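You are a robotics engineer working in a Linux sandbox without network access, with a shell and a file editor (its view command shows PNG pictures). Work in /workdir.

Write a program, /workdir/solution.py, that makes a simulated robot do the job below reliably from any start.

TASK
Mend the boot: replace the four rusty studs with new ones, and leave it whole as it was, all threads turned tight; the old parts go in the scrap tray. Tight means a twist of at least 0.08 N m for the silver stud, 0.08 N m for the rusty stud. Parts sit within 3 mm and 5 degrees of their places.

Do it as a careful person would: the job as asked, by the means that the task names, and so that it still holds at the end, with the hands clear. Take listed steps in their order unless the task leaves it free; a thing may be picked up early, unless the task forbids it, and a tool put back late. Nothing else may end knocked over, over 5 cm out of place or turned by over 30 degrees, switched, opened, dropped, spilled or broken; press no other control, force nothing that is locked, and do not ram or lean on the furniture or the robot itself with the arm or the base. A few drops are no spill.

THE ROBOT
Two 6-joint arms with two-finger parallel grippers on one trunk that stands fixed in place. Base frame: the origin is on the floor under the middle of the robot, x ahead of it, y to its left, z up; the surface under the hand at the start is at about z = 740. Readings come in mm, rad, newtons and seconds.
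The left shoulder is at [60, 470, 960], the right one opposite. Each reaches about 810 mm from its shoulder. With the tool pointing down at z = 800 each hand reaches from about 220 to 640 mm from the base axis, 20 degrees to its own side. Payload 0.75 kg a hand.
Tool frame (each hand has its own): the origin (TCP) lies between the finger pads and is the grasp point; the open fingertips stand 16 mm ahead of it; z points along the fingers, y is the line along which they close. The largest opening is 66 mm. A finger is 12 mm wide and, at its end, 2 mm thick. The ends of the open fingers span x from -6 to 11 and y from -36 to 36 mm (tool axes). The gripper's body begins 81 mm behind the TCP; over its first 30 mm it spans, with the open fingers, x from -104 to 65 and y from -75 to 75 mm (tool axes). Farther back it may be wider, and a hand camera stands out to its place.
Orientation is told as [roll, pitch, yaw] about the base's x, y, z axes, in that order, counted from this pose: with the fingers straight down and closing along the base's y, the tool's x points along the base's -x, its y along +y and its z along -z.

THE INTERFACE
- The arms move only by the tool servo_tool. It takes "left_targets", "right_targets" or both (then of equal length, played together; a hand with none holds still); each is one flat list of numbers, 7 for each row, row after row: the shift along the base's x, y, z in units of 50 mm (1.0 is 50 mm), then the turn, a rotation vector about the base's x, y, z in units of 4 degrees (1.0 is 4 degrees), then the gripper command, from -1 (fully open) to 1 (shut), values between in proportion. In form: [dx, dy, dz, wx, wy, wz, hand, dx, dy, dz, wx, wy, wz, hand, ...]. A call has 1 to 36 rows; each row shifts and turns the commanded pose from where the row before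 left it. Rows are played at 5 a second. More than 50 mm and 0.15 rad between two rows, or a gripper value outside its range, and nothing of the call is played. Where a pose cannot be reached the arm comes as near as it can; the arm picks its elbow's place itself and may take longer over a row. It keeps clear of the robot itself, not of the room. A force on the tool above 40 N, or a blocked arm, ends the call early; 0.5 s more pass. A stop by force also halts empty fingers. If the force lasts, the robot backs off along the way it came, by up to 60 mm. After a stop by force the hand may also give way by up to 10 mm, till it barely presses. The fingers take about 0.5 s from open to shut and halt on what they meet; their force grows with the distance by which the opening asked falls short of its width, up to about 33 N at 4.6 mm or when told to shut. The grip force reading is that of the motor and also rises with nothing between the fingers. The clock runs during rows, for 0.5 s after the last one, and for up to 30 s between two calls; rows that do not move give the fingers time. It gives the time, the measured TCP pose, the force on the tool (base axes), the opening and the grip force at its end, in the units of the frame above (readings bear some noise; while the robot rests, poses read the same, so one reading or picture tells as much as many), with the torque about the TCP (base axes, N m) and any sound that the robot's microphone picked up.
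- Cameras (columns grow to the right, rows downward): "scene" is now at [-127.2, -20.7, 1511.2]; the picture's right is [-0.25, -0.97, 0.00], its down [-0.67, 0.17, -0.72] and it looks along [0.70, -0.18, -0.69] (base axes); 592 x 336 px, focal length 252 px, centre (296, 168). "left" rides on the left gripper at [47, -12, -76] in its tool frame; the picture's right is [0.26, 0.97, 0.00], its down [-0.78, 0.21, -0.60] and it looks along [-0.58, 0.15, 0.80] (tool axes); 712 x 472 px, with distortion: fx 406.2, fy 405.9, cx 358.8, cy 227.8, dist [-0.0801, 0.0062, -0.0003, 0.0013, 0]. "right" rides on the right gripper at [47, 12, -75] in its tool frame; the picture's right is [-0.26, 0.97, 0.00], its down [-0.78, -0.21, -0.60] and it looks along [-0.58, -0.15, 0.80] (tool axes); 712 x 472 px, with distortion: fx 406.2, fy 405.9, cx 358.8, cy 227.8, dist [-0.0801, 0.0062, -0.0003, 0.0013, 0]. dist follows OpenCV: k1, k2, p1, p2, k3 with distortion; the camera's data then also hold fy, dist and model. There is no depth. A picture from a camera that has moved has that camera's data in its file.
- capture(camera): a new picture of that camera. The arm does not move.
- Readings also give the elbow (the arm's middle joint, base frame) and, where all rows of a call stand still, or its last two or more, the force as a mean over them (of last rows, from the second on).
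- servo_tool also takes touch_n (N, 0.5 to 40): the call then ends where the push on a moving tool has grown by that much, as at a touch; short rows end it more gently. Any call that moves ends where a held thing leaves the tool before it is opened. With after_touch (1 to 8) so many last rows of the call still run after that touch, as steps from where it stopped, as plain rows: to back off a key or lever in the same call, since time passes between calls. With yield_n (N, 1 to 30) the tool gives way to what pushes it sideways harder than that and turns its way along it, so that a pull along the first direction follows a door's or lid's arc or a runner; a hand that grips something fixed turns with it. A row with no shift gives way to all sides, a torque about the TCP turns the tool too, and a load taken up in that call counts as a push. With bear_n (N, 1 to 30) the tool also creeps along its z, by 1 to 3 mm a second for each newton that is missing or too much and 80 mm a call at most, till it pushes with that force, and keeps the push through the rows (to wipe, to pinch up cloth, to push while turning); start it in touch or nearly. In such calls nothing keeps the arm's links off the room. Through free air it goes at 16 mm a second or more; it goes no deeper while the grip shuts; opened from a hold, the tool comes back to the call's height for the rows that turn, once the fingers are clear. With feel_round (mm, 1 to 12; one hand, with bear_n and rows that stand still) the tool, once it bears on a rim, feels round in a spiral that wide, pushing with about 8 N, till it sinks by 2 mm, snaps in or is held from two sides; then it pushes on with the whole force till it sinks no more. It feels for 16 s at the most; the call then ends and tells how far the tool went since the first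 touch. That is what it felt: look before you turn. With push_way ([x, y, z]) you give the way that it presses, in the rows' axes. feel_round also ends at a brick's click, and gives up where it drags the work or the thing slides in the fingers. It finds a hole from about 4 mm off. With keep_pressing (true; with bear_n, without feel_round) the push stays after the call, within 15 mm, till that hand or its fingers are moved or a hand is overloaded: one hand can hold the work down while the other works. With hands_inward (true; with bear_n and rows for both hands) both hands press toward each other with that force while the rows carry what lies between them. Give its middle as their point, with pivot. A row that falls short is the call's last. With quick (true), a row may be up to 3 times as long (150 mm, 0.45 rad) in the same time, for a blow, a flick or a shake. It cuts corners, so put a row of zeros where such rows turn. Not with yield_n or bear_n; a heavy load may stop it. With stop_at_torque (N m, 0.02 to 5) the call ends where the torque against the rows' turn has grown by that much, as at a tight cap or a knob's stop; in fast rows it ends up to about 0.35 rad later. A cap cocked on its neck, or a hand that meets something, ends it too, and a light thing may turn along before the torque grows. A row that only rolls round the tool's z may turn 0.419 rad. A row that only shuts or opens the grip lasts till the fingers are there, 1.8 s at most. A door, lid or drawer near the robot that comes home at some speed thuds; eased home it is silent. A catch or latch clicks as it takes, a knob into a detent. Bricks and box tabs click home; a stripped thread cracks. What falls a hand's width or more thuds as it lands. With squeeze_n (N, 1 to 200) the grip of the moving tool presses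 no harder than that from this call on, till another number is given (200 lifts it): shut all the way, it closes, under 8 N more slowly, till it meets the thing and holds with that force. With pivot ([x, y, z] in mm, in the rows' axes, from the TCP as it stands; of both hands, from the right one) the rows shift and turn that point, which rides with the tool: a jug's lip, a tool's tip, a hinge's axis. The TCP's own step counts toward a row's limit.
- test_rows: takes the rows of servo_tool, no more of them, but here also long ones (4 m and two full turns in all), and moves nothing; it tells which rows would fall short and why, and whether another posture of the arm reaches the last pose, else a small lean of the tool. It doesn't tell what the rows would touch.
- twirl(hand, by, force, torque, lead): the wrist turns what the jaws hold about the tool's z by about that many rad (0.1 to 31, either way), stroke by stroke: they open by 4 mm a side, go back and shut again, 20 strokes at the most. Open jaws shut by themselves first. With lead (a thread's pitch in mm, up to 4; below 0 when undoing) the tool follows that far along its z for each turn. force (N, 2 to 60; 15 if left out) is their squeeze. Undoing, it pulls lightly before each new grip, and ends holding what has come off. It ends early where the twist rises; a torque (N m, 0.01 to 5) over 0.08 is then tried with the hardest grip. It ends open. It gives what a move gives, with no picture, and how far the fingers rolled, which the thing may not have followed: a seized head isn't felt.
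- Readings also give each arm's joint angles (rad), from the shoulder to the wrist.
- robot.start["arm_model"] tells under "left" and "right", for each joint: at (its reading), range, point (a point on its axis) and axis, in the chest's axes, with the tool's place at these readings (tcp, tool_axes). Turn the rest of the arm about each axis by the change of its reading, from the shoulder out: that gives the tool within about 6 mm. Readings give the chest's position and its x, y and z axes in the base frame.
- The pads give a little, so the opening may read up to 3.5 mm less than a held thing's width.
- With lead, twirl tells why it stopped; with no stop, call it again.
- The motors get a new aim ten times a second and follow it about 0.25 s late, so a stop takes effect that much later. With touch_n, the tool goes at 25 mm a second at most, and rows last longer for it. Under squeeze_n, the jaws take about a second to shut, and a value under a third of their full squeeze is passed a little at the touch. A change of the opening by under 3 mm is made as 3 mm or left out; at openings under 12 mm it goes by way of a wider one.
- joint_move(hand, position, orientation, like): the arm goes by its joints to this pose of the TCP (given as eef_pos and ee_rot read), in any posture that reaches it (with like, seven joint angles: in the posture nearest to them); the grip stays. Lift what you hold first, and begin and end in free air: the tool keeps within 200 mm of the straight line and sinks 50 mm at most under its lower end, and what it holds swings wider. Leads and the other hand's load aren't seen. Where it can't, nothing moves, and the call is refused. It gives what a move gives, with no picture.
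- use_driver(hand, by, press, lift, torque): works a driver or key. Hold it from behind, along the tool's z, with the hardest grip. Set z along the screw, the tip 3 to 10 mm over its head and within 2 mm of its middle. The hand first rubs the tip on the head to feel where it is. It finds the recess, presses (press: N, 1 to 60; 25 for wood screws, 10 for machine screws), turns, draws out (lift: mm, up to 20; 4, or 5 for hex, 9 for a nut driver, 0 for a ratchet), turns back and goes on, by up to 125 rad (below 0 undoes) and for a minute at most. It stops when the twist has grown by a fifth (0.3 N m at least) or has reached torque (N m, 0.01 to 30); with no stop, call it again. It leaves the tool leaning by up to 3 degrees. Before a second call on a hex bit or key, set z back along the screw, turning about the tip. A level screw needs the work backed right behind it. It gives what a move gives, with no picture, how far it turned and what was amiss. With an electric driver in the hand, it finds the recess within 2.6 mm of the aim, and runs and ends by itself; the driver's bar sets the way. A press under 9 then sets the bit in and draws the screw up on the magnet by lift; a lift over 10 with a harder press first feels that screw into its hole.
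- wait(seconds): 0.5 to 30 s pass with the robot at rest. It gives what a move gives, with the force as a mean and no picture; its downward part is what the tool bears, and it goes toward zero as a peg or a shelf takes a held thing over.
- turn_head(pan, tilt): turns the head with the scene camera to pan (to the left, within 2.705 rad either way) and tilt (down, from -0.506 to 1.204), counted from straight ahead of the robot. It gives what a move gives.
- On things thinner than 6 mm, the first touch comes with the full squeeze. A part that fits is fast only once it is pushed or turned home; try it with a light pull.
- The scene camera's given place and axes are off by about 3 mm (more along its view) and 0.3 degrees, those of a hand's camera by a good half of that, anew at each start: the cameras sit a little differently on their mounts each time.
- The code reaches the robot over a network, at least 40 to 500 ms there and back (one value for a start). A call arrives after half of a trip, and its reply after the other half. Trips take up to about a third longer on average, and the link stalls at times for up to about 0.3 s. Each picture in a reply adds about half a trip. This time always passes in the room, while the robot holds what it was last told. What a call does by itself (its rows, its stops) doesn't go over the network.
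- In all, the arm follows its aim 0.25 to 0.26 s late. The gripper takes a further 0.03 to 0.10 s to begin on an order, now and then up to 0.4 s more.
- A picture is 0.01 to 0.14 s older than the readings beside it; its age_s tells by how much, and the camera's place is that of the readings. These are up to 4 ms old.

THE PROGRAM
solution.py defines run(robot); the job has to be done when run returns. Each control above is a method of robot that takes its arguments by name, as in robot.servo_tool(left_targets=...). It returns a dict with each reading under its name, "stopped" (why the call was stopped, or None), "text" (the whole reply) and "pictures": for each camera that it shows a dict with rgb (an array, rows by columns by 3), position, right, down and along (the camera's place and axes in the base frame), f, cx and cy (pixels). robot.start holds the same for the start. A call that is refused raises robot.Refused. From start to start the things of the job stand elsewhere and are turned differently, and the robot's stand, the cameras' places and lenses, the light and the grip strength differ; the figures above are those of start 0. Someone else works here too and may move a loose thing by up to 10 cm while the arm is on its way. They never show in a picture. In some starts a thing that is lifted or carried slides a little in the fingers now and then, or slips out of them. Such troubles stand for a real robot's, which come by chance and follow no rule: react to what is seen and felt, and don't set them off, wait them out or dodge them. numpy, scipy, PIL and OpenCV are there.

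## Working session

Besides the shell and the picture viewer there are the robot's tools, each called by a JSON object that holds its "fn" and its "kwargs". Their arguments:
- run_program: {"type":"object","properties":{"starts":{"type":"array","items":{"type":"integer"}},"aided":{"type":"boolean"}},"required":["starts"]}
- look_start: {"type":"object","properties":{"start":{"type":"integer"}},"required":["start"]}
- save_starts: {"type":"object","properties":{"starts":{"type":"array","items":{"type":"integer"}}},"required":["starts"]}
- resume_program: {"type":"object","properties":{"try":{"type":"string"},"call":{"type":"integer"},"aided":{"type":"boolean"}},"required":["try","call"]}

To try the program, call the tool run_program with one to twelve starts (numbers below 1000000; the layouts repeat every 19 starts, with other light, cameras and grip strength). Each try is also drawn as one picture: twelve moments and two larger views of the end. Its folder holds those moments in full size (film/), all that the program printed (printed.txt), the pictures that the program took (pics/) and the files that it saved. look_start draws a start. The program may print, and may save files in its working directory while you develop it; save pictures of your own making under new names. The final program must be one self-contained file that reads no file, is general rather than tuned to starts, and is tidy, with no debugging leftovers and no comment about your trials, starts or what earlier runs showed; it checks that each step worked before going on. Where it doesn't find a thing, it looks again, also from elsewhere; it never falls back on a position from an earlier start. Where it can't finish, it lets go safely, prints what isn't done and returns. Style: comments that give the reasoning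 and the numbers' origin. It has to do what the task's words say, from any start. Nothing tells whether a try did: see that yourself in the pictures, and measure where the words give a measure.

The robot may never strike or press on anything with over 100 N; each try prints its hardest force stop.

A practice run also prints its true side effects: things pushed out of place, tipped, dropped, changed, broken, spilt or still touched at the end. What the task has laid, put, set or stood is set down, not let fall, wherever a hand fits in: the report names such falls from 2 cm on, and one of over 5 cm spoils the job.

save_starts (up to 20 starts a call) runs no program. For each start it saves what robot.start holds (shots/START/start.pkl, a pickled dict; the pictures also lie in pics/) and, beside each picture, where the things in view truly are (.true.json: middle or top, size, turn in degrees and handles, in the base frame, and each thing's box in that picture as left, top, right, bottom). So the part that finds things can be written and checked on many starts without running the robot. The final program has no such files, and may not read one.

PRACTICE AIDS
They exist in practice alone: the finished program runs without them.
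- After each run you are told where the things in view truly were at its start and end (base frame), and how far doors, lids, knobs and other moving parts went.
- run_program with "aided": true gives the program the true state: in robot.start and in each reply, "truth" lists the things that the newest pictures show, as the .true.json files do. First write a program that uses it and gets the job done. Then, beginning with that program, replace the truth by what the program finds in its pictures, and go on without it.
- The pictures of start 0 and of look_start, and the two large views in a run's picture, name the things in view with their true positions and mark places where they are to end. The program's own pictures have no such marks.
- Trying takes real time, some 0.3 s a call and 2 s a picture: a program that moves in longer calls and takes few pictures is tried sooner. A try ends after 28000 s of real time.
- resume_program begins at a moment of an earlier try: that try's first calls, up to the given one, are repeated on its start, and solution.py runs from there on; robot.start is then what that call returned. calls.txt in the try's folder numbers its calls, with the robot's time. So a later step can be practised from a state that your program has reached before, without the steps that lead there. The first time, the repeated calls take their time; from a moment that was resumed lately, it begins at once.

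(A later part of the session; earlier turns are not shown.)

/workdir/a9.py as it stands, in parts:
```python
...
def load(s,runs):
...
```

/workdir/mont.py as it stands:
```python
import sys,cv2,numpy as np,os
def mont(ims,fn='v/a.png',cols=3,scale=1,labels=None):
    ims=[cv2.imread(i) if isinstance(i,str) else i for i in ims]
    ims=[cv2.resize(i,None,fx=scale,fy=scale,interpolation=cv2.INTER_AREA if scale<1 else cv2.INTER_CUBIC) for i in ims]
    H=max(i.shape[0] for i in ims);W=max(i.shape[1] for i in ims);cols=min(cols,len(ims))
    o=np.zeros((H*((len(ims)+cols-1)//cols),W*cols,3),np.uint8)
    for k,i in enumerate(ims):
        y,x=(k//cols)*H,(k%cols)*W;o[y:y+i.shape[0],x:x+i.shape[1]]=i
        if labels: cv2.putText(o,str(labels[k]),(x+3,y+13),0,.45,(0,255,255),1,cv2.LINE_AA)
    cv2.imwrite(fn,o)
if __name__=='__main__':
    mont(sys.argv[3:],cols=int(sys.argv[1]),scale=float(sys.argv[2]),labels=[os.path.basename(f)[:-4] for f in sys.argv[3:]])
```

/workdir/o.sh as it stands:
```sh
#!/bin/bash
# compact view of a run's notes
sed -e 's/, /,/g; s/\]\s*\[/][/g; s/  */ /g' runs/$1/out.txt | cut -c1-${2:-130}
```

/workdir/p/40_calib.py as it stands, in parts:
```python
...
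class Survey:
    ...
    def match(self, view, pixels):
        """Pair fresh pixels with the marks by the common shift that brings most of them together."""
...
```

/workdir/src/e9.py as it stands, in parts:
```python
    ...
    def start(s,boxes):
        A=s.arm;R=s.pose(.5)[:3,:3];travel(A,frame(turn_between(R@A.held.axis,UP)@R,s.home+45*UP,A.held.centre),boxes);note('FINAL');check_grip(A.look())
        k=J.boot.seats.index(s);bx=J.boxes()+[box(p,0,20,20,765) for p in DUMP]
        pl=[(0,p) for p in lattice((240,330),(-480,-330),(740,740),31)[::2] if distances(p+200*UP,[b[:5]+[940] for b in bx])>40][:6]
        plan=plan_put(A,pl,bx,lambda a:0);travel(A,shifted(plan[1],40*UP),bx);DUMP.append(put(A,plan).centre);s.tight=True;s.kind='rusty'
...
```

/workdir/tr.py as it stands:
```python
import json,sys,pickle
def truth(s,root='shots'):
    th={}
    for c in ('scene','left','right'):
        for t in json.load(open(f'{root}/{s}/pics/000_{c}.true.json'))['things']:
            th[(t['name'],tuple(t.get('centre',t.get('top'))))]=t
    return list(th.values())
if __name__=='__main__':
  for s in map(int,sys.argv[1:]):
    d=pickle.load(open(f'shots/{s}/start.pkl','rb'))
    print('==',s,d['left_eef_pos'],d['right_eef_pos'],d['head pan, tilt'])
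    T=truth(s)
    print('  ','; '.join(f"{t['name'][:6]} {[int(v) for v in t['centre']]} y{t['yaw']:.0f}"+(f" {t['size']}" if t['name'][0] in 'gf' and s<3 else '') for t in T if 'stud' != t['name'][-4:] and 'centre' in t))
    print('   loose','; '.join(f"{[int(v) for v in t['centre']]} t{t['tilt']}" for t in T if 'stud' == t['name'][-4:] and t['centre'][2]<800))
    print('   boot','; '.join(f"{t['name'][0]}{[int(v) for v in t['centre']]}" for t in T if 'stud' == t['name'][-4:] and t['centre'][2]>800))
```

```bash
cd /workdir && ls runs | tail; wc -l runs/016*/out.txt; ./o.sh 016_start10 170 | grep -v -E "^\[[0-9]+ [0-9]+s\] (feel|square|agrees|aim)" | head -150
```

```text
015_start12
015_start17
015_start3
015_start4
015_start5
015_start6
015_start9
016_start0
016_start10
016_start5
  150 runs/016_start0/out.txt
  253 runs/016_start10/out.txt
  158 runs/016_start5/out.txt
  561 total
[38 52s] calibrate right 0.31 [0.0,-0.4,0.36,-0.01,0.86,1.9] 0.42 [[330.4,-255.82],[288.17,-193.59],[437.67,-262.55],[442.92,-216.73]][4,4,4,3,3,2,3,4]
[38 52s] boot 0.21 [0.0,-0.24,0.39,-0.01,0.84,1.91] 0.84 [[330.28,-255.9],[288.2,-193.81],[437.42,-262.65],[442.6,-217.14]][4,4,4,3,3,2,3,4]
[55 78s] calibrate left 0.24 [0.0,0.18,0.19,0.38,-0.13,0.79] 2.16 [[523.34,177.17],[526.4,123.43],[577.09,180.38],[580.03,126.77]][4,4,4,4,4,4,2,4]
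[60 89s] locate [1.0399999618530273,1.2000000476837158,1.25,1.2100000381469727][[0.0,-0.0],[-0.0,-0.0],[0.0,0.0],[0.0,0.0]]
[60 89s] approach rusty [442.6,-217.14,871.0] 458.61 0.89 [-160.43,160.43]
[62 94s] sight [-0.97,-0.47,0.11] 0.93 h 0.0 n 0.0 ('r',[447,-218,871],173,0)
[65 98s] sight [0.34,0.62,1.61] 0.77 h 0.0 n 0.0 ('r',[447,-218,871],173,0)
[66 99s] take 1.46 16.8 [1.01,-0.76,1.06]
[67 103s] turn 5.6 [0.06,0.58,-0.03][-0.1,0.2,10.1] -0.05 16.8
[69 108s] sight [-0.32,-0.24,-0.01] 0.95 h 1.29 n 0.89 ('r',[447,-217,872],134,0)
[71 110s] take 1.08 16.8 [0.55,-0.45,-0.72]
[72 114s] turn 5.6 [0.14,0.55,-0.04][6.2,5.0,0.8] -0.04 16.5
[74 119s] sight [0.04,0.27,-0.04] 0.83 h 2.02 n 1.78 ('r',[446,-217,873],91,0)
[76 121s] take 1.03 16.5 [-0.16,-0.74,0.6]
[77 125s] turn 5.6 [0.39,0.48,0.07][-3.1,-3.5,8.7] -0.02 16.5
[79 130s] sight [0.1,0.06,-0.13] 0.85 h 2.74 n 2.67 ('r',[446,-217,873],52,0)
[81 132s] take 1.07 16.8 [0.89,-0.45,-0.7]
[82 136s] turn 5.6 [0.07,0.63,-0.13][-4.6,-3.5,8.8] -0.04 16.8
[84 140s] sight [-0.22,0.44,-0.12] 0.85 h 3.42 n 3.57 ('r',[446,-217,874],11,0)
[85 142s] take 0.77 16.8 [0.17,-0.55,0.52]
[86 146s] turn 5.6 [0.24,0.27,0.06][3.3,2.3,0.0] -0.03 16.5
[88 150s] sight [-0.02,-0.27,-0.15] 0.87 h 4.11 n 4.46 ('r',[446,-217,875],-29,0)
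[90 152s] take 1.04 16.5 [0.58,-0.59,0.23]
[91 156s] turn 5.6 [0.12,0.58,-0.14][3.4,3.0,-0.6] -0.02 16.5
[93 161s] sight [0.23,0.12,0.15] 0.96 h 4.79 n 5.35 ('r',[446,-217,876],-68,0)
[97 165s] take 1.57 16.8 [-0.79,-0.51,1.16]
[98 169s] turn 5.6 [-0.38,0.36,0.16][8.4,3.5,0.2] -0.03 16.8
[114 191s] put right cost 0.29 [555.41,-59.22,753.75] 38.28 172.13 [-0.95,-0.28,0.81] up [0.61,0.0,-0.79]
[124 204s] survey right rusty [550.0,-51.0,740.0] 190 [120,122,124] ([557.0,-59.0,754.0],36,1.0)
[131 218s] survey left new [552.0,152.0,740.0] 280 [127,129,131] ([584.0,218.0,759.0],4,1.02) ([587.0,92.0,758.0],1,1.0) ([475.0,198.0,759.0],3,0.86) ([609.0,163.0,757.0]
[137 234s] survey left new [584.0,218.0,740.0] 150 [133,135,137] ([584.0,218.0,758.0],1,0.96)
[137 234s] pick left new [583.96,217.83,758.13] 0.89 0.96 cost 1.06 axis [-0.06,-0.01,-1.0] up [-0.06,0.0,-1.0] ('s',[586,219,758],-42,0)
[144 246s] grip 0.84 16.5 [3.92,-0.47,13.04] 0.73
[146 249s] in hand [3.92,-0.0,13.04][-0.07,-0.0,-1.0] -> [3.71,0.35,13.76][-0.05,-0.01,-1.0] 0.9 16.5 tilt 0.51 ('s',[586,218,781],-42,0)
[153 261s] put left cost 0.43 [320.04,1.17,750.66] 31.87 -178.84 [-0.01,1.09,1.35] up [-0.56,0.0,-0.83]
[163 278s] survey right new [320.0,0.0,740.0] 150 [159,161,163] ([317.0,1.0,750.0],37,0.9)
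[163 278s] pick right new [316.57,0.93,750.31] 37.29 0.9 cost -0.26 axis [-0.01,-0.0,-1.0] up [-0.61,0.0,-0.79] ('s',[320,0,749],51,37)
[168 288s] grip 0.8 16.8 [2.8,0.41,12.22] -0.87
[170 290s] in hand [2.8,0.0,12.22][-0.01,0.0,-1.0] -> [2.64,-0.43,11.85][-0.01,0.02,-1.0] 0.89 16.8 tilt 37.32 ('s',[321,4,773],52,39)
[172 295s] sight [1.14,0.23,0.49] 0.73 h 0.0 n 6.24 ('s',[443,-216,901],121,1)
[172 295s] in hand [2.64,-0.0,11.85][-0.01,0.0,-1.0] -> [2.37,-0.46,12.69][-0.01,0.04,-1.0] 1.05 16.8 tilt 1.09 ('s',[443,-216,901],121,1)
[181 305s] peck 0 0.88 [0.14,0.96,9.07] 5.07 ('s',[446,-217,876],128,0)
[182 306s] turn -0.8 [1.01,-0.78,-0.02][8.6,5.4,-3.5] 0.03 16.8
[187 312s] sight [-0.97,-0.99,0.88] 0.99 h 4.97 n 5.87 ('s',[446,-217,876],83,0)
[188 313s] take 0.47 16.8 [-0.45,-0.52,0.24]
[189 317s] turn -5.6 [0.17,-1.52,0.03][5.1,2.6,0.5] 0.07 16.8
[191 322s] sight [0.22,-1.03,0.37] 0.94 h 4.55 n 4.98 ('s',[447,-218,875],125,0)
[193 324s] take 0.92 16.8 [0.19,-0.68,-0.28]
[194 328s] turn -5.6 [0.03,-2.56,-0.26][4.9,2.2,0.6] 0.01 16.5
[196 332s] sight [-0.29,-2.02,-1.62] 0.91 h 3.95 n 4.09 ('s',[447,-220,875],163,0)
[200 337s] take 1.77 16.8 [-1.31,-0.53,1.13]
[201 341s] turn -5.6 [0.02,-1.47,0.02][3.1,1.0,0.7] 0.04 16.8
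[203 345s] sight [0.66,-0.96,0.85] 0.9 h 2.65 n 3.2 ('s',[447,-221,874],-158,0)
[206 348s] take 1.13 16.8 [0.1,-0.01,0.15]
[207 352s] turn -5.6 [0.6,0.4,0.23][1.5,1.0,-3.4] 0.04 16.8
[209 357s] sight [0.05,0.72,0.04] 0.99 h 2.21 n 2.31 ('s',[447,-220,873],-116,0)
[211 359s] take 1.31 16.8 [-0.8,-0.36,0.62]
[212 363s] turn -5.6 [0.06,-0.68,0.04][-3.8,-2.9,0.4] 0.04 16.8
[214 367s] sight [0.63,0.36,0.88] 1.0 h 1.5 n 1.42 ('s',[447,-220,872],-78,0)
[216 369s] take 0.83 16.8 [0.66,-0.95,0.97]
[217 373s] turn -5.6 [0.39,-0.11,0.33][-2.6,-2.2,-5.2] 0.02 16.8
[219 378s] sight [1.18,0.24,0.35] 0.89 h 1.08 n 0.53 ('s',[448,-220,872],-39,0)
[220 380s] take 1.47 16.5 [-0.95,-0.69,0.34]
[221 382s] turn -2.04 [1.16,0.12,0.18][-1.8,-1.1,0.3] 0.01 16.5
[223 384s] sight [1.13,-0.19,0.32] 1.1 h 0.93 n 0.2 ('s',[448,-220,871],-155,0)
[225 386s] take 0.24 16.5 [-0.22,-0.4,-0.08]
[226 392s] STOP servo_tool stopped in row 21 (right hand): the torque grew by the amount asked; the commanded pose is now the measured one
[226 392s] turn -1.43 [0.27,-0.46,0.27][-0.7,-1.0,2.0] -0.02 16.5
[229 396s] approach new [444.76,-219.3,871.86] 459.23 0.89 [-160.43,160.43]
[232 398s] sight [0.5,-0.0,-0.85] 1.08 h 0.86 n -0.03 ('s',[449,-220,871],128,0)
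[235 402s] sight [-0.05,0.15,-0.51] 1.09 h 0.86 n -0.03 ('s',[449,-220,871],128,0)
[237 404s] take 0.96 16.8 [0.09,-0.6,-0.95]
[238 406s] STOP servo_tool stopped in row 5 (right hand): the torque grew by the amount asked; the commanded pose is now the measured one
[238 406s] turn -0.2 [-0.3,-0.51,-0.06][-2.6,-1.2,-0.3] -0.12 16.5
[245 414s] locate [1.159999966621399,1.149999976158142,1.340000033378601,1.190000057220459][[2.0,-2.0],[1.0,-2.0],[2.0,-1.0],[2.0,-1.0]]
[245 414s] approach rusty [438.92,-264.15,871.0] 431.23 0.89 [-160.43,160.43]
[247 419s] sight [-0.94,-1.05,0.39] 1.02 h 0.0 n 0.0 ('r',[443,-265,871],173,0)
[250 422s] sight [0.01,0.28,0.59] 0.9 h 0.0 n 0.0 ('r',[443,-265,871],173,0)
[252 424s] take 0.8 16.8 [0.13,-0.08,-0.15]
[253 428s] turn 5.6 [0.21,-0.12,-0.03][1.3,1.1,3.2] -0.04 16.8
[255 433s] sight [-0.3,-0.33,-0.14] 0.79 h 0.94 n 0.89 ('r',[443,-265,872],134,0)
[257 435s] take 1.03 16.8 [0.1,-0.23,-0.62]
[258 439s] turn 5.6 [-0.21,-0.16,-0.03][4.1,2.3,0.6] -0.05 16.5
[260 444s] sight [-0.43,-0.15,-0.24] 0.85 h 1.62 n 1.78 ('r',[442,-265,873],92,0)
[263 447s] take 0.39 16.5 [-0.3,-0.44,0.11]
[264 451s] turn 5.6 [-0.14,-0.09,0.07][0.9,0.0,-0.5] -0.07 16.5
[266 455s] sight [0.03,-0.3,0.3] 0.84 h 2.26 n 2.67 ('r',[442,-266,873],53,0)
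[267 456s] take 1.29 16.8 [1.04,-0.32,0.17]
[268 460s] turn 5.6 [0.06,0.26,-0.15][-2.1,-3.2,1.1] -0.08 16.8
[270 465s] sight [-0.19,0.04,0.1] 0.9 h 3.1 n 3.57 ('r',[442,-266,874],14,0)
[272 467s] take 1.4 16.8 [-0.06,-0.68,-0.01]
[273 471s] turn 5.6 [-0.66,-1.18,-0.33][4.6,2.3,0.4] -0.03 16.8
[275 476s] sight [-0.69,-1.57,0.22] 0.9 h 3.87 n 4.46 ('r',[441,-267,875],-30,0)
[277 478s] take 0.82 16.5 [-0.03,-0.36,-0.22]
[278 482s] turn 5.6 [-0.18,-0.52,0.26][2.8,2.7,0.4] -0.02 16.5
[280 486s] sight [-0.62,-0.85,-0.27] 0.98 h 4.68 n 5.35 ('r',[441,-268,876],-69,0)
[282 488s] take 0.73 16.8 [0.14,-0.67,-0.56]
[283 492s] turn 5.6 [-0.04,0.03,-0.24][5.8,3.1,-0.4] 0.0 16.8
[294 510s] put right cost 0.68 [526.28,-72.31,754.12] 32.28 156.49 [-0.41,-1.28,0.79] up [0.51,0.0,-0.86]
[304 524s] survey right rusty [550.0,-51.0,740.0] 190 [300,302,304] ([557.0,-59.0,754.0],37,1.01) ([514.0,-66.0,755.0],122,0.97)
[312 540s] survey left new [587.0,92.0,740.0] 150 [308,310,312] ([587.0,92.0,758.0],1,1.02)
[312 540s] pick left new [587.27,92.0,758.01] 0.56 1.02 cost 1.31 axis [0.52,0.01,-0.85] up [0.51,0.0,-0.86] ('s',[589,93,758],59,0)
[320 553s] grip 1.48 16.5 [2.0,0.45,13.19] 2.81
[322 555s] in hand [2.0,0.0,13.19][0.52,0.0,-0.85] -> [1.28,0.51,15.53][0.49,0.01,-0.87] 1.02 16.5 tilt 1.83 ('s',[589,93,780],59,0)
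[330 567s] put left cost 0.01 [319.56,3.26,748.37] 37.56 -179.68 [-0.39,3.1,-0.59] up [-0.15,0.0,-0.99]
[340 586s] survey right new [320.0,0.0,740.0] 150 [336,338,340] ([319.0,-2.0,750.0],39,0.93)
[340 586s] pick right new [319.2,-1.77,750.34] 38.68 0.93 cost -0.26 axis [0.02,-0.0,-1.0] up [-0.61,0.0,-0.79] ('s',[323,-3,749],-50,39)
[348 599s] grip 0.8 16.5 [2.79,0.6,12.57] 0.58
[350 601s] in hand [2.79,0.0,12.57][0.01,-0.0,-1.0] -> [2.72,-0.4,11.86][0.0,0.02,-1.0] 0.88 16.5 tilt 37.36 ('s',[321,-3,773],-49,38)
[352 606s] sight [1.73,0.75,-1.98] 0.62 h 0.0 n 6.24 ('s',[440,-269,902],3,1)
[352 606s] in hand [2.72,-0.0,11.86][0.0,0.0,-1.0] -> [3.1,-0.35,11.0][0.0,0.02,-1.0] 0.85 16.5 tilt 0.37 ('s',[440,-269,902],3,1)
[361 616s] peck 0 1.21 [-0.28,0.63,10.58] 6.58 ('s',[441,-269,876],3,0)
[362 618s] turn -0.8 [0.56,-0.81,-0.2][-3.7,-1.4,7.2] -0.01 16.5
[368 625s] sight [-0.77,-0.7,-0.27] 0.93 h 6.47 n 5.87 ('s',[441,-269,876],-42,0)
[370 627s] take 1.21 16.8 [-0.21,0.03,-0.36]
[371 631s] turn -5.6 [-0.18,-0.37,0.13][5.9,2.1,0.0] 0.06 16.8
[373 636s] sight [-0.12,0.09,-0.94] 0.92 h 5.65 n 4.98 ('s',[441,-269,875],-1,0)
[375 638s] take 1.02 16.5 [0.97,-0.31,-0.22]
[376 642s] turn -5.6 [-0.11,0.05,-0.07][-0.2,0.5,2.3] 0.05 16.8
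[378 646s] sight [-0.31,0.06,0.03] 0.93 h 4.59 n 4.09 ('s',[441,-269,875],37,0)
[380 649s] take 1.21 16.8 [-0.72,-0.5,0.53]
[381 653s] turn -5.6 [-0.79,-0.89,0.12][4.3,1.0,-2.8] 0.03 16.8
[383 657s] sight [-0.78,-1.04,-0.24] 0.97 h 3.87 n 3.2 ('s',[440,-270,874],76,0)
[385 659s] take 0.61 16.5 [-0.11,-0.72,-0.07]
[386 663s] turn -5.6 [-0.37,-0.12,0.23][0.8,-0.3,-0.1] 0.02 16.5
[388 668s] sight [0.19,0.22,-0.14] 0.96 h 3.06 n 2.31 ('s',[440,-270,873],116,0)
[389 669s] take 0.78 16.5 [-0.52,-0.41,-0.38]
[390 673s] turn -5.6 [0.2,0.09,0.23][-4.5,-4.6,1.6] 0.07 16.5
[392 678s] sight [-0.12,0.11,-0.38] 1.04 h 2.28 n 1.42 ('s',[440,-269,872],155,0)
[393 678s] take 1.04 16.8 [0.23,-0.24,0.36]
[394 682s] turn -5.6 [0.1,-0.31,-0.07][-3.1,-2.5,0.9] 0.08 16.8
[396 687s] sight [0.23,0.28,0.33] 0.99 h 1.41 n 0.53 ('s',[440,-269,872],-166,0)
[397 688s] take 1.19 16.8 [0.81,-0.31,-0.6]
[398 690s] turn -2.04 [0.8,0.02,0.09][7.5,2.8,1.1] 0.02 16.8
[400 692s] sight [0.94,0.1,0.56] 0.83 h 1.26 n 0.2 ('s',[440,-269,871],78,0)
[404 696s] take 0.71 16.8 [-0.38,-0.27,0.59]
[405 702s] STOP servo_tool stopped in row 20 (right hand): the torque grew by the amount asked; the commanded pose is now the measured one
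[405 702s] turn -1.41 [1.23,-0.5,-0.08][1.7,1.1,1.0] -0.05 16.5
[408 706s] approach new [436.5,-268.32,872.27] 427.11 0.89 [-160.43,160.43]
[411 709s] sight [0.76,-0.39,-1.09] 1.2 h 1.27 n -0.02 ('s',[441,-269,871],3,0)
[414 712s] sight [0.05,-0.11,-0.12] 1.05 h 1.27 n -0.02 ('s',[441,-269,871],3,0)
[417 715s] take 0.92 16.8 [-0.72,-0.75,-0.24]
[418 717s] STOP servo_tool stopped in row 4 (right hand): the torque grew by the amount asked; the commanded pose is now the measured one
[418 717s] turn -0.17 [-0.31,-0.07,0.03][1.0,1.4,-0.2] -0.09 16.5
[425 725s] locate [1.059999942779541,1.1799999475479126,1.2999999523162842,1.2100000381469727][[-1.0,-0.0],[-2.0,-1.0],[-1.0,1.0],[-2.0,1.0]]
[425 725s] approach rusty [287.8,-196.18,871.0] 356.19 0.89 [-160.43,160.43]
[427 730s] sight [1.86,1.72,0.15] 1.19 h 0.0 n 0.0 ('r',[294,-195,871],172,0)
[430 734s] sight [-0.08,-0.23,0.81] 1.1 h 0.0 n 0.0 ('r',[294,-195,871],172,0)
[432 736s] take 1.17 16.5 [-0.44,-0.79,0.73]
[433 740s] turn 5.6 [0.17,0.65,0.17][2.5,3.5,7.3] -0.08 16.5
```

```bash
cd /workdir && ./o.sh 016_start5 190 | grep -v -E "^\[[0-9]+ [0-9]+s\] (feel|square|agrees)" | head -110
```

```text
[20 27s] calibrate right 0.36 [0.0,-0.22,-0.33,-1.29,-0.79,4.37] -3.21 [[404.8,-257.83],[479.26,-261.8],[516.26,-149.32],[549.22,-181.09]][4,4,4,4,4,2,3]
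[20 27s] boot 0.21 [0.0,-0.03,-0.38,-1.38,-0.88,4.34] -2.87 [[405.67,-257.91],[479.99,-261.88],[516.9,-149.43],[549.91,-181.16]][4,4,1,4,4,4,2,3]
[37 53s] calibrate left 0.27 [0.0,0.07,0.59,-0.1,-0.76,-1.67] 2.97 [[561.48,237.92],[561.28,184.32],[615.06,237.77],[614.69,184.18]][4,4,4,4,4,4,2,4]
[42 65s] locate [1.159999966621399,1.190000057220459,1.2999999523162842,1.1799999475479126][[0.0,-0.0],[0.0,0.0],[-0.0,0.0],[0.0,0.0]]
[49 78s] survey left new [589.0,212.0,740.0] 280 [45,47,49] ([565.0,137.0,749.0],37,0.83) ([487.0,162.0,750.0],91,0.8) ([619.0,269.0,757.0],39,0.78) ([661.0,161.0,748.0],39,0.71)
[55 96s] survey left new [565.0,137.0,740.0] 150 [51,53,55] ([566.0,137.0,748.0],39,0.91)
[55 96s] pick left new [565.87,136.87,748.01] 38.86 0.91 cost 2.06 axis [0.61,0.0,-0.8] up [0.0,-0.2,-0.98] ('s',[567,136,749],175,39)
[57 103s] aim [-0.48,-0.14,0.0] 1.2 True
[62 109s] grip 1.09 16.8 [2.32,-0.51,12.67] 3.46
[64 112s] in hand [2.32,-0.0,12.67][0.61,0.0,-0.79] -> [1.99,0.2,13.48][0.64,-0.0,-0.77] 1.05 16.8 tilt 40.92 ('s',[563,137,775],175,38)
[73 124s] put left cost 0.0 [317.86,2.43,747.76] 39.39 -179.27 [-2.07,2.22,-1.18] up [-0.0,0.0,-1.0]
[83 142s] survey right new [320.0,0.0,740.0] 150 [79,81,83] ([327.0,-3.0,749.0],38,0.8)
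[83 142s] pick right new [326.82,-2.59,748.59] 37.65 0.8 cost -0.17 axis [-0.12,0.0,-0.99] up [-0.7,0.0,-0.71] ('s',[318,1,749],88,39)
[85 148s] aim [-0.32,-0.11,0.0] 1.1 True
[88 153s] grip 0.8 16.6 [3.32,-0.35,13.35] 1.06
[90 155s] in hand [3.32,-0.0,13.35][-0.12,-0.0,-0.99] -> [2.84,-0.52,14.16][-0.09,-0.01,-1.0] 0.89 16.6 tilt 39.42 ('s',[318,1,774],87,39)
[91 160s] FINAL
[92 160s] in hand [2.84,-0.0,14.16][-0.09,-0.0,-1.0] -> [2.93,-0.44,14.42][-0.11,-0.01,-0.99] 0.93 16.6 tilt 1.01 ('s',[541,-177,916],137,1)
[106 181s] put right cost 0.0 [240.74,-449.5,759.96] 2.82 131.4 [0.67,0.45,10.45] up [-0.06,0.0,-1.0]
[112 190s] locate [1.2300000190734863,1.1799999475479126,1.2300000190734863,1.2200000286102295][[0.0,-0.0],[0.0,0.0],[-0.0,0.0],[0.0,0.0]]
[120 203s] survey left new [487.0,162.0,740.0] 150 [116,118,120] ([487.0,162.0,748.0],90,0.99)
[120 203s] pick left new [487.13,161.54,748.44] 89.54 0.99 cost 2.14 axis [1.0,-0.0,-0.01] up [0.0,0.0,-1.0] ('s',[488,160,749],108,90)
[122 211s] aim [-0.15,-0.46,0.0] 1.03 True
[126 217s] grip 0.29 16.6 [3.24,-0.23,12.67] 1.2
[128 219s] in hand [3.24,-0.0,12.67][1.0,-0.0,-0.01] -> [3.08,0.45,13.92][1.0,-0.0,-0.01] 1.01 16.6 tilt 89.42 ('s',[490,160,775],109,90)
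[136 232s] put left cost 1.0 [317.86,3.21,746.93] 89.15 -179.55 [-2.06,3.08,-2.28] up [-0.0,0.0,-1.0]
[146 243s] survey right new [320.0,0.0,740.0] 150 [142,144,146]
[154 255s] survey left new [619.0,269.0,740.0] 150 [150,152,154] ([619.0,269.0,757.0],41,0.98)
[154 255s] pick left new [619.38,268.8,756.54] 40.75 0.98 cost 2.05 axis [-0.51,-0.0,-0.86] up [0.18,0.0,-0.98] ('s',[621,268,757],77,42)
[156 263s] aim [-0.13,-0.03,0.0] 0.96 True
[160 269s] grip 1.02 16.6 [3.93,-0.41,11.85] 2.77
[162 271s] in hand [3.93,-0.0,11.85][-0.51,0.0,-0.86] -> [3.72,0.23,12.57][-0.53,-0.0,-0.85] 0.76 16.6 tilt 42.48 ('s',[622,267,784],76,42)
[166 281s] put left cost 0.05 [319.72,-5.77,764.5] 37.92 177.67 [-0.44,-5.45,15.42] up [0.09,0.0,-1.0]
[176 292s] survey right new [320.0,0.0,740.0] 150 [172,174,176]
[184 304s] survey left new [661.0,161.0,740.0] 150 [180,182,184] ([662.0,161.0,748.0],38,0.83)
[184 304s] pick left new [661.91,160.72,747.65] 38.04 0.83 cost 5.15 axis [-0.91,-0.24,-0.33] up [-0.56,0.0,-0.83] ('s',[664,160,749],-41,39)
[186 312s] aim [0.17,0.63,0.0] 0.64 True
[191 319s] grip 1.18 17.8 [2.81,-0.19,11.71] -0.83
[193 321s] in hand [2.81,-0.19,11.71][-0.91,-0.24,-0.33] -> [2.6,0.29,12.47][-0.92,-0.24,-0.31] 0.91 17.8 tilt 39.22 ('s',[662,160,773],-41,39)
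[203 336s] put left cost 0.2 [318.64,0.92,747.94] 39.98 -179.28 [-1.22,0.93,-1.1] up [-0.54,0.0,-0.84]
[213 348s] survey right new [320.0,0.0,740.0] 150 [209,211,213]
[219 351s] survey right new [320.0,0.0,740.0] 280 [215,217,219]
[225 353s] survey right new [300.0,-96.0,740.0] 280 [221,223,225]
[233 366s] survey left new [300.0,96.0,740.0] 280 [229,231,233] ([271.0,41.0,751.0],121,0.95) ([317.0,2.0,749.0],37,0.89)
[240 376s] survey right new [271.0,41.0,740.0] 150 [236,238,240]
[246 379s] survey right new [317.0,2.0,740.0] 150 [242,244,246]
[252 382s] survey right new [490.0,-96.0,740.0] 280 [248,250,252] ([607.0,-11.0,766.0],40,0.58) ([607.0,-21.0,749.0],42,0.49) ([600.0,-32.0,766.0],41,0.48)
[259 397s] survey left new [607.0,-11.0,740.0] 150 [255,257,259]
[266 406s] survey left new [490.0,96.0,740.0] 280 [262,264,266] ([521.0,212.0,751.0],6,0.53) ([519.0,240.0,760.0],127,0.43)
[273 420s] survey left new [521.0,212.0,740.0] 150 [269,271,273]
[280 429s] survey right new [300.0,-288.0,740.0] 280 [276,278,280]
[287 440s] survey left new [300.0,288.0,740.0] 280 [283,285,287]
[294 446s] survey right new [490.0,-288.0,740.0] 280 [290,292,294]
[301 460s] survey left new [490.0,288.0,740.0] 280 [297,299,301]
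[308 472s] survey right new [680.0,-96.0,740.0] 280 [304,306,308]
[315 482s] survey left new [680.0,96.0,740.0] 280 [311,313,315]
[322 490s] survey right new [680.0,-288.0,740.0] 280 [318,320,322]
[329 502s] survey left new [680.0,288.0,740.0] 280 [325,327,329]
[336 511s] survey right new [300.0,-480.0,740.0] 280 [332,334,336]
[343 520s] survey left new [300.0,480.0,740.0] 280 [339,341,343]
[350 528s] survey right new [490.0,-480.0,740.0] 280 [346,348,350]
[357 538s] survey left new [490.0,480.0,740.0] 280 [353,355,357]
[364 547s] survey right new [680.0,-480.0,740.0] 280 [360,362,364]
[371 557s] survey left new [680.0,480.0,740.0] 280 [367,369,371]
Traceback (most recent call last):
 File "solution.py",line 1656,in run
 try: _run(robot)
 ~~~~^^^^^^^
 File "solution.py",line 1638,in run
 def run(robot): _run0(Spy(robot))
 ~~~~~^^^^^^^^^^^^
 File "solution.py",line 1608,in run
 J=Job(robot);J.work()
 ~~~~~~^^
 File "solution.py",line 1577,in work
 if not self.step():
 ~~~~~~~~~^^
 File "solution.py",line 1548,in step
 self.fetch("new")
 ~~~~~~~~~~^^^^^^^
 File "solution.py",line 1451,in fetch
 arm,(stud,*others) = self.locate(kind)
 ~~~~~~~~~~~^^^^^^
 File "solution.py",line 1447,in locate
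 raise Trouble(f"a {kind} stud was not found")
<run_path>.Trouble: a new stud was not found
```

```bash
cd /workdir && ./o.sh 016_start5 190 | grep -E "square|agrees" | head -30; cat crop.py off.py; ls runs/016_start5/pics | head -5
```

```text
[23 34s] square 50.0 [589.53,214.11,0.03] 0.97 0.86
[37 53s] square 50.0 [588.74,211.73,0.01] 0.96 1.0
[37 53s] square 65.0 [534.27,40.89,1.64] 0.85 0.57
[39 58s] square 65.0 [537.37,41.8,0.08] 0.95 1.0
[49 78s] square 65.0 [535.8,41.07,0.11] 0.92 1.0
[49 78s] square 50.0 [588.36,211.42,-0.0] 0.95 1.0
[55 96s] square 65.0 [535.5,39.86,0.14] 0.93 0.71
[55 96s] square 50.0 [588.84,211.93,0.01] 0.97 0.71
[66 116s] agrees 6 121
[83 142s] square 65.0 [551.66,32.26,0.1] 0.96 0.29
[120 203s] square 65.0 [536.56,37.89,1.63] 0.95 0.43
[120 203s] square 50.0 [589.01,210.87,0.0] 0.97 0.86
[130 225s] agrees 7 118
[146 243s] square 65.0 [545.95,39.32,0.1] 0.96 0.43
[154 255s] square 65.0 [531.12,-4.05,0.03] 0.58 0.14
[154 255s] square 50.0 [588.18,210.67,1.58] 0.95 1.0
[164 277s] agrees 0 0
[176 292s] square 65.0 [544.94,39.09,0.07] 0.96 0.43
[184 304s] square 65.0 [533.94,40.84,0.12] 0.85 0.29
[184 304s] square 50.0 [588.8,212.28,1.58] 0.96 0.71
[195 327s] agrees 0 0
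[213 348s] square 65.0 [545.37,40.39,0.13] 0.97 0.29
[219 351s] square 65.0 [545.79,39.54,0.09] 0.93 0.14
[225 353s] square 65.0 [544.51,38.11,0.13] 0.88 0.14
[233 366s] square 65.0 [538.4,39.7,0.07] 0.96 0.71
[233 366s] square 50.0 [592.71,212.61,0.01] 0.96 0.71
[240 376s] square 65.0 [546.03,40.9,0.09] 0.91 0.14
[259 397s] square 65.0 [535.2,44.2,0.11] 0.96 0.71
[266 406s] square 65.0 [535.54,40.66,0.07] 0.95 1.0
[266 406s] square 50.0 [589.46,211.51,0.0] 0.96 1.0
"crop.py [full] run n n ... : close-ups between the fingers"
exec(open('off.py').read())
ims=[];lab=[];full=False
for n in sys.argv[1:]:
    if n=='full': full=True;continue
    if '_' in n: R=Run(n);continue
    n=min(R.cap,key=lambda k:abs(k-int(n)));im=cv2.imread(R.cap[n][1]);im=im if full else im[70:300,230:490]
    ims.append((255*(im/255.)**.6).astype(np.uint8)[::-1,::-1]);lab.append(n)
mont(ims,cols=3 if full else 4,scale=.66 if full else 1.3,labels=lab)
"offline helpers: load parts, rebuild Views from saved pictures"
import glob,pickle,json,os,time,sys
for _f in sorted(glob.glob('p/*.py')): exec(compile(open(_f).read(),_f,'exec'))
from mont import mont
from tr import truth
np.set_printoptions(precision=2,suppress=True,linewidth=170)
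class Fake:
    def __init__(s,start): s.start=pickle.load(open(f'shots/{start}/start.pkl','rb'))
def load_view(arm,f,gap=66):
    pic=json.load(open(f[:-4]+'.json'));pic['rgb']=cv2.imread(f)[...,::-1].copy()
    for k,v in arm.robot.start['pictures'][arm.side].items(): pic.setdefault(k,v)
    v=View(arm,pic,arm.backward(arm.camera_pose(pic)@inverse(arm.given_mount)),gap);v.file=f;return v
def drawp(view,shape,p,a=UP,gam=.6,sc=1.5):
    P=Patch(view,p);im=(255*(P.rgb/255.)**gam).astype(np.uint8);im[P.free==0]//=2;im=cv2.resize(im,None,fx=sc,fy=sc)
    for u in P.outline(shape,p[None],a[None])[0][0]: cv2.circle(im,tuple(np.rint((u+.5)*sc-.5).astype(int)),0,(0,255,0))
    return im[::-1,::-1,::-1].copy()
class Run:
    def __init__(s,run):
        s.run=run;s.start=int(run.split('start')[1].split('_')[0]);s.log=pickle.load(open(f'runs/{run}/log.pkl','rb'))
        F=sorted([f for f in glob.glob(f'runs/{run}/pics/*.png') if '/000_' not in f],key=lambda f:int(f.split('/')[-1].split('_')[0]))
        C=[e for e in s.log if e['call']=='capture'];s.cap={e['n']:(e,f) for e,f in zip(C,F)}
        if len(C)!=len(F): print('pics',len(F),'captures',len(C))
        s.fake=Fake(0)
    def view(s,n,arm=None):
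        e,f=s.cap[n];A=arm or Arm(s.fake,e['kw']['camera'])
        if arm is None: A.offsets,A.rise,A.mount,_,A.given_mount=e['cal']
        v=load_view(A,f,e['cal'][3]);v.truth=e['r'].get('truth');v.n=n;return v
000_left.json
000_left.png
000_right.json
000_right.png
000_scene.json
```

```bash
cd /workdir && python crop.py full 016_start5 79 81 83 142 144 146 209 211 213
```

```text
(no output)
```

View /workdir/v/a.png

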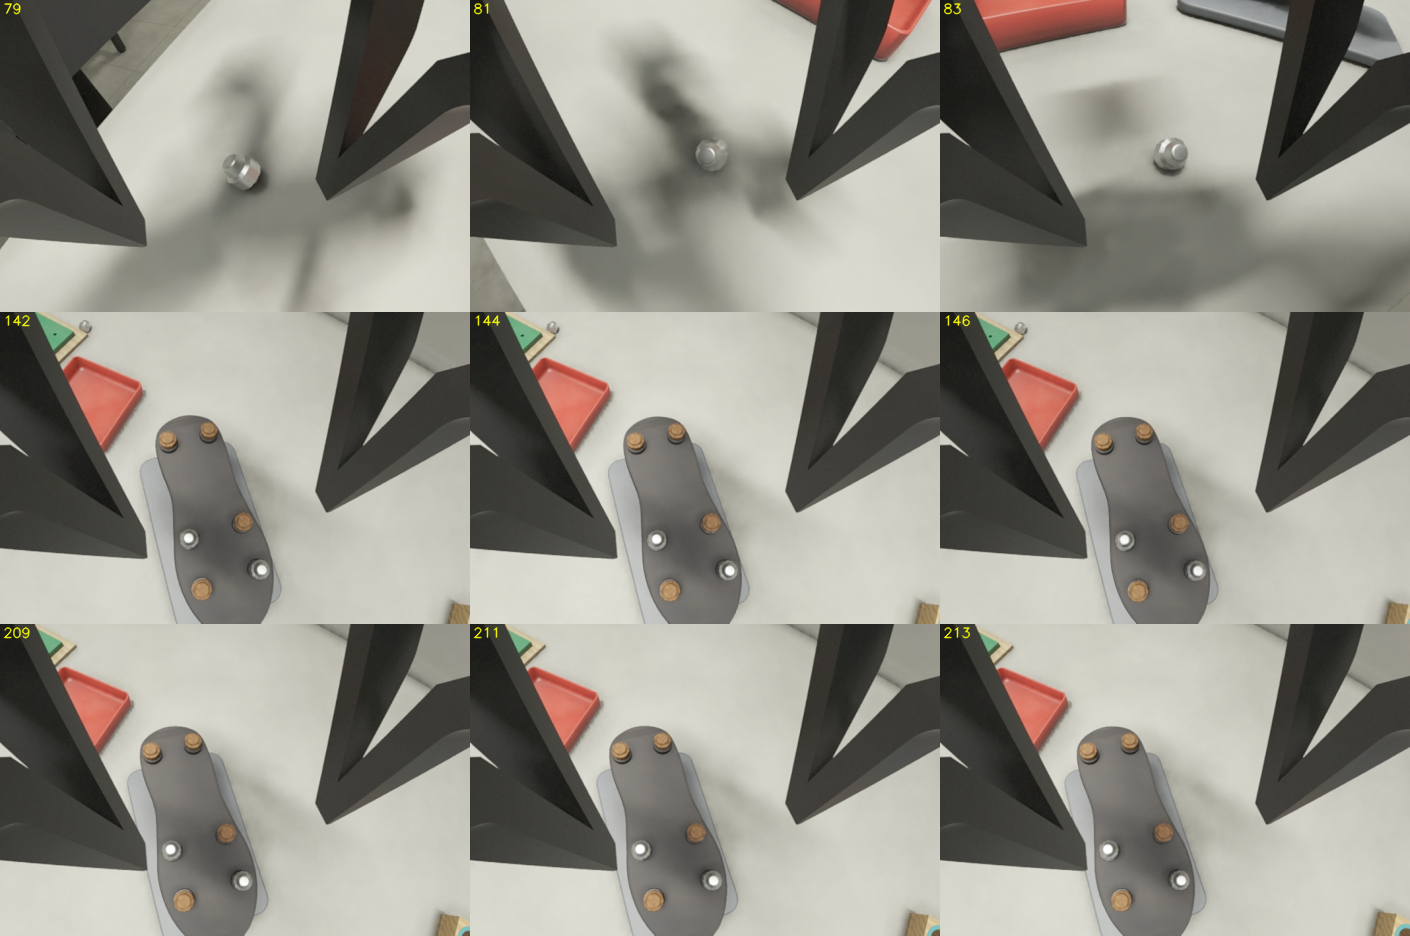

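```bash
cd /workdir && python - <<'E'
import pickle,numpy as np
np.set_printoptions(precision=2,suppress=True,linewidth=170)
L=pickle.load(open('runs/016_start5/log.pkl','rb'))
for e in L:
    if 92<=e['n']<=146 and e['call']!='capture' and e.get('side')!='left' and 'left_targets' not in e['kw']:
        r=e['r'];print(e['n'],e['call'],e['kw'],round(r['time_s']),r['right_eef_pos'],np.array(r['right_joint angles']),e.get('want'))
for n in (108,111,141): print(n,[e for e in L if e['n']==n][0]['r']['text'][:700])
E
```

```text
93 servo_tool {'right_targets': 26, 'quick': True} 167 [232.6, -447.6, 808.6] [ 0.06 -0.1   0.    2.69  0.11  0.61 -2.45] [ 0.07 -0.09  2.7   0.11  0.59 -2.43]
94 servo_tool {'right_targets': 10} 169 [233.1, -447.5, 777.3] [ 0.07  0.06  0.    2.71  0.13  0.43 -2.47] [ 0.07  0.08  2.72  0.14  0.41 -2.47]
95 servo_tool {'right_targets': 2} 170 [232.9, -446.6, 777.1] [ 0.07  0.06  0.    2.71  0.14  0.43 -2.47] None
96 servo_tool {'right_targets': 2} 171 [232.7, -446.5, 776.9] [ 0.07  0.06  0.    2.71  0.14  0.43 -2.47] None
97 servo_tool {'right_targets': 2} 172 [232.7, -446.5, 776.9] [ 0.07  0.06  0.    2.71  0.14  0.43 -2.47] None
98 servo_tool {'right_targets': 2} 173 [232.7, -446.5, 776.9] [ 0.07  0.06  0.    2.71  0.14  0.43 -2.47] None
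99 servo_tool {'right_targets': 2} 174 [232.7, -446.5, 776.9] [ 0.07  0.06  0.    2.71  0.14  0.43 -2.47] None
100 servo_tool {'right_targets': 2} 175 [232.7, -446.5, 776.9] [ 0.07  0.06  0.    2.71  0.14  0.43 -2.47] None
101 servo_tool {'right_targets': 2} 176 [232.7, -446.5, 776.9] [ 0.07  0.06  0.    2.71  0.14  0.43 -2.47] None
102 servo_tool {'right_targets': 2} 177 [232.7, -446.5, 776.9] [ 0.07  0.06  0.    2.71  0.14  0.43 -2.47] None
103 servo_tool {'right_targets': 2} 178 [232.7, -446.5, 776.9] [ 0.07  0.06  0.    2.71  0.14  0.43 -2.47] None
104 servo_tool {'right_targets': 2} 179 [232.7, -446.5, 776.9] [ 0.07  0.06  0.    2.71  0.14  0.43 -2.47] None
105 servo_tool {'right_targets': 2} 180 [232.7, -446.5, 776.9] [ 0.07  0.06  0.    2.71  0.14  0.43 -2.47] None
106 servo_tool {'right_targets': 2} 181 [232.7, -446.5, 776.9] [ 0.07  0.06  0.    2.71  0.14  0.43 -2.47] None
107 servo_tool {'right_targets': 1} 181 [250.9, -445.6, 797.4] [ 0.06 -0.05  0.    2.71  0.15  0.44 -2.49] None
108 servo_tool {'right_targets': 1} 182 [251.4, -445.7, 798.3] [ 0.06 -0.05  0.    2.71  0.15  0.44 -2.49] None
109 servo_tool {'right_targets': 8} 185 [273.0, -442.8, 850.1] [ 0.07 -0.27  0.    2.65  0.11  0.61 -2.44] [ 0.06 -0.19  2.68  0.12  0.61 -2.45]
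110 servo_tool {'right_targets': 21, 'quick': True} 189 [439.3, -234.6, 1058.0] [ 0.58  0.63  0.    0.67 -0.06  2.19 -0.25] [ 0.6   0.5   0.9   0.04  2.06 -0.01]
111 servo_tool {'right_targets': 1} 190 [439.1, -234.7, 1058.4] [ 0.58  0.64  0.    0.67 -0.06  2.19 -0.24] None
113 servo_tool {'right_targets': 14, 'quick': True} 192 [444.1, -240.7, 1060.2] [ 0.57  0.64  0.    0.66 -0.08  2.19 -0.29] [ 0.   -0.22  1.94  0.02  1.44 -0.08]
141 servo_tool {'right_targets': 12, 'quick': True} 241 [444.9, -240.9, 1059.9] [ 0.57  0.64  0.    0.66 -0.08  2.19 -0.3 ] [ 1.    0.94  0.93  0.01  1.49 -1.39]
143 servo_tool {'right_targets': 14, 'quick': True} 242 [445.4, -241.5, 1060.9] [ 0.57  0.64  0.    0.65 -0.09  2.19 -0.29] [ 1.08  0.85  1.09  0.03  1.42 -0.06]
145 servo_tool {'right_targets': 14, 'quick': True} 243 [446.8, -243.2, 1060.7] [ 0.56  0.64  0.    0.65 -0.09  2.19 -0.29] [1.14 0.92 0.98 0.03 1.37 1.25]
108 time_s: 182.4
left_eef_pos: [350.8, 468.9, 1022.0]
left_ee_rot: [-0.004, -0.005, 0.028]
left_wrist_force: [5.9, 0.0, 0.9]
left_mean force: [4.99, -0.3, 1.07]
left_wrist_torque: [-0.01, -0.07, 0.04]
left_finger_gap: 26.8
left_grip_force: 0.1
left_joint angles: [0.002, -0.218, 0.0, 1.937, 0.003, 1.419, 0.03]
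left_elbow: [53.1, 469.9, 1266.0]
right_eef_pos: [251.4, -445.7, 798.3]
right_ee_rot: [-0.079, -0.012, 2.414]
right_wrist_force: [0.7, 1.0, -4.6]
right_mean force: [0.78, 0.21, -3.86]
right_wrist_torque: [0.01, -0.17, -0.03]
right_finger_gap: 26.6
right_grip_force: 0.0
right_joint angles: [0.061, -0.054, 0.0, 2.71, 0.148, 0.442, -2.487]
right_elbow: [103.1, -467.0, 1263.0]
right joints all
111 time_s: 189.5
left_eef_pos: [350.8, 468.9, 1022.0]
left_ee_rot: [-0.004, -0.005, 0.028]
left_wrist_force: [5.4, -1.0, 1.2]
left_mean force: [5.22, -0.06, 1.03]
left_wrist_torque: [-0.05, -0.05, 0.01]
left_finger_gap: 26.8
left_grip_force: 0.0
left_joint angles: [0.002, -0.218, 0.0, 1.937, 0.002, 1.419, 0.03]
left_elbow: [53.1, 469.9, 1266.0]
right_eef_pos: [439.1, -234.7, 1058.4]
right_ee_rot: [0.028, 0.356, 0.794]
right_wrist_force: [-9.0, -4.8, -5.3]
right_mean force: [-8.25, -5.14, -3.94]
right_wrist_torque: [0.05, -0.16, -0.02]
right_finger_gap: 65.6
right_grip_force: 0.0
right_joint angles: [0.578, 0.637, 0.0, 0.667, -0.059, 2.194, -0.239]
right_elbow: [250.1, -346.9, 1166.1]
right join
141 time_s: 240.9
left_eef_pos: [351.5, 469.6, 1022.3]
left_ee_rot: [0.002, -0.005, 0.028]
left_wrist_force: [5.2, -0.5, 1.2]
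left_wrist_torque: [-0.04, -0.12, 0.0]
left_finger_gap: 26.6
left_grip_force: 0.1
left_joint angles: [0.003, -0.216, 0.0, 1.932, -0.002, 1.421, 0.031]
left_elbow: [53.9, 470.1, 1266.0]
right_eef_pos: [444.9, -240.9, 1059.9]
right_ee_rot: [0.023, 0.349, 0.831]
right_wrist_force: [-3.3, -1.7, -1.0]
right_wrist_torque: [-0.04, 0.17, 0.01]
right_finger_gap: 65.6
right_grip_force: 0.0
right_joint angles: [0.567, 0.637, 0.0, 0.658, -0.084, 2.19, -0.297]
right_elbow: [251.1, -347.9, 1166.2]
right hand out of reach, approached as far as the arm can: row 1 (row 1: joint 5 at its e
```

```bash
cd /workdir && python - <<'E'
import pickle,numpy as np,re,collections,glob
C=collections.Counter();ex={}
for f in glob.glob('runs/01[4-6]*/log.pkl'):
  L=pickle.load(open(f,'rb'))
  for e in L:
    for l in e['r']['text'].split('\n'):
        if re.match(r'(left|right)_|time_s|chest|head pan',l): continue
        k=re.sub(r'[-\d.]+','#',l)[:60];C[k]+=1;ex.setdefault(k,(f[5:-8],e['n'],l[:420]))
for k,n in C.most_common(): print(n,ex[k])
L=pickle.load(open('runs/016_start5/log.pkl','rb'))
print(L[100]['r'].keys())
s=pickle.load(open('shots/0/start.pkl','rb'));print(s['arm_model']['right']['range'],s['arm_model']['left']['range'])
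E
```

```text
1284 ('016_start10', 5, "right joints allow a turn about the tool's z of: [3.491, -2.443]")
758 ('015_start12', 1, 'taken')
528 ('015_start12', 3, "left joints allow a turn about the tool's z of: [2.967, -2.967]")
60 ('016_start5', 101, "right hand out of reach, approached as far as the arm can: row 1 (row 1: the arm would meet the robot's body; short by 3.0 mm and 0.017 rad)")
4 ('016_start10', 226, 'stopped in row 21 (right hand): the torque grew by the amount asked; the commanded pose is now the measured one')
1 ('014_start12', 275, 'stopped in row 17 (right hand): the held thing left the tool; the commanded pose is now the measured one')
dict_keys(['stopped', 'text', 'time_s', 'left_eef_pos', 'left_ee_rot', 'left_wrist_force', 'left_wrist_torque', 'left_finger_gap', 'left_grip_force', 'left_joint angles', 'left_elbow', 'right_eef_pos', 'right_ee_rot', 'right_wrist_force', 'right_wrist_torque', 'right_finger_gap', 'right_grip_force', 'right_joint angles', 'right_elbow', 'right hand out of reach, approached as far as the arm can', "right joints allow a turn about the tool's z of", 'chest position', 'chest axes', 'head pan, tilt'])
[[-3.05433, 3.05433], [-1.81514, 1.22173], [0.0, 0.0], [0.03491, 3.10669], [-3.05433, 3.05433], [-1.8326, 2.19911], [-3.05433, 3.05433]] [[-3.05433, 3.05433], [-1.81514, 1.22173], [0.0, 0.0], [0.03491, 3.10669], [-3.05433, 3.05433], [-1.8326, 2.19911], [-3.05433, 3.05433]]
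```

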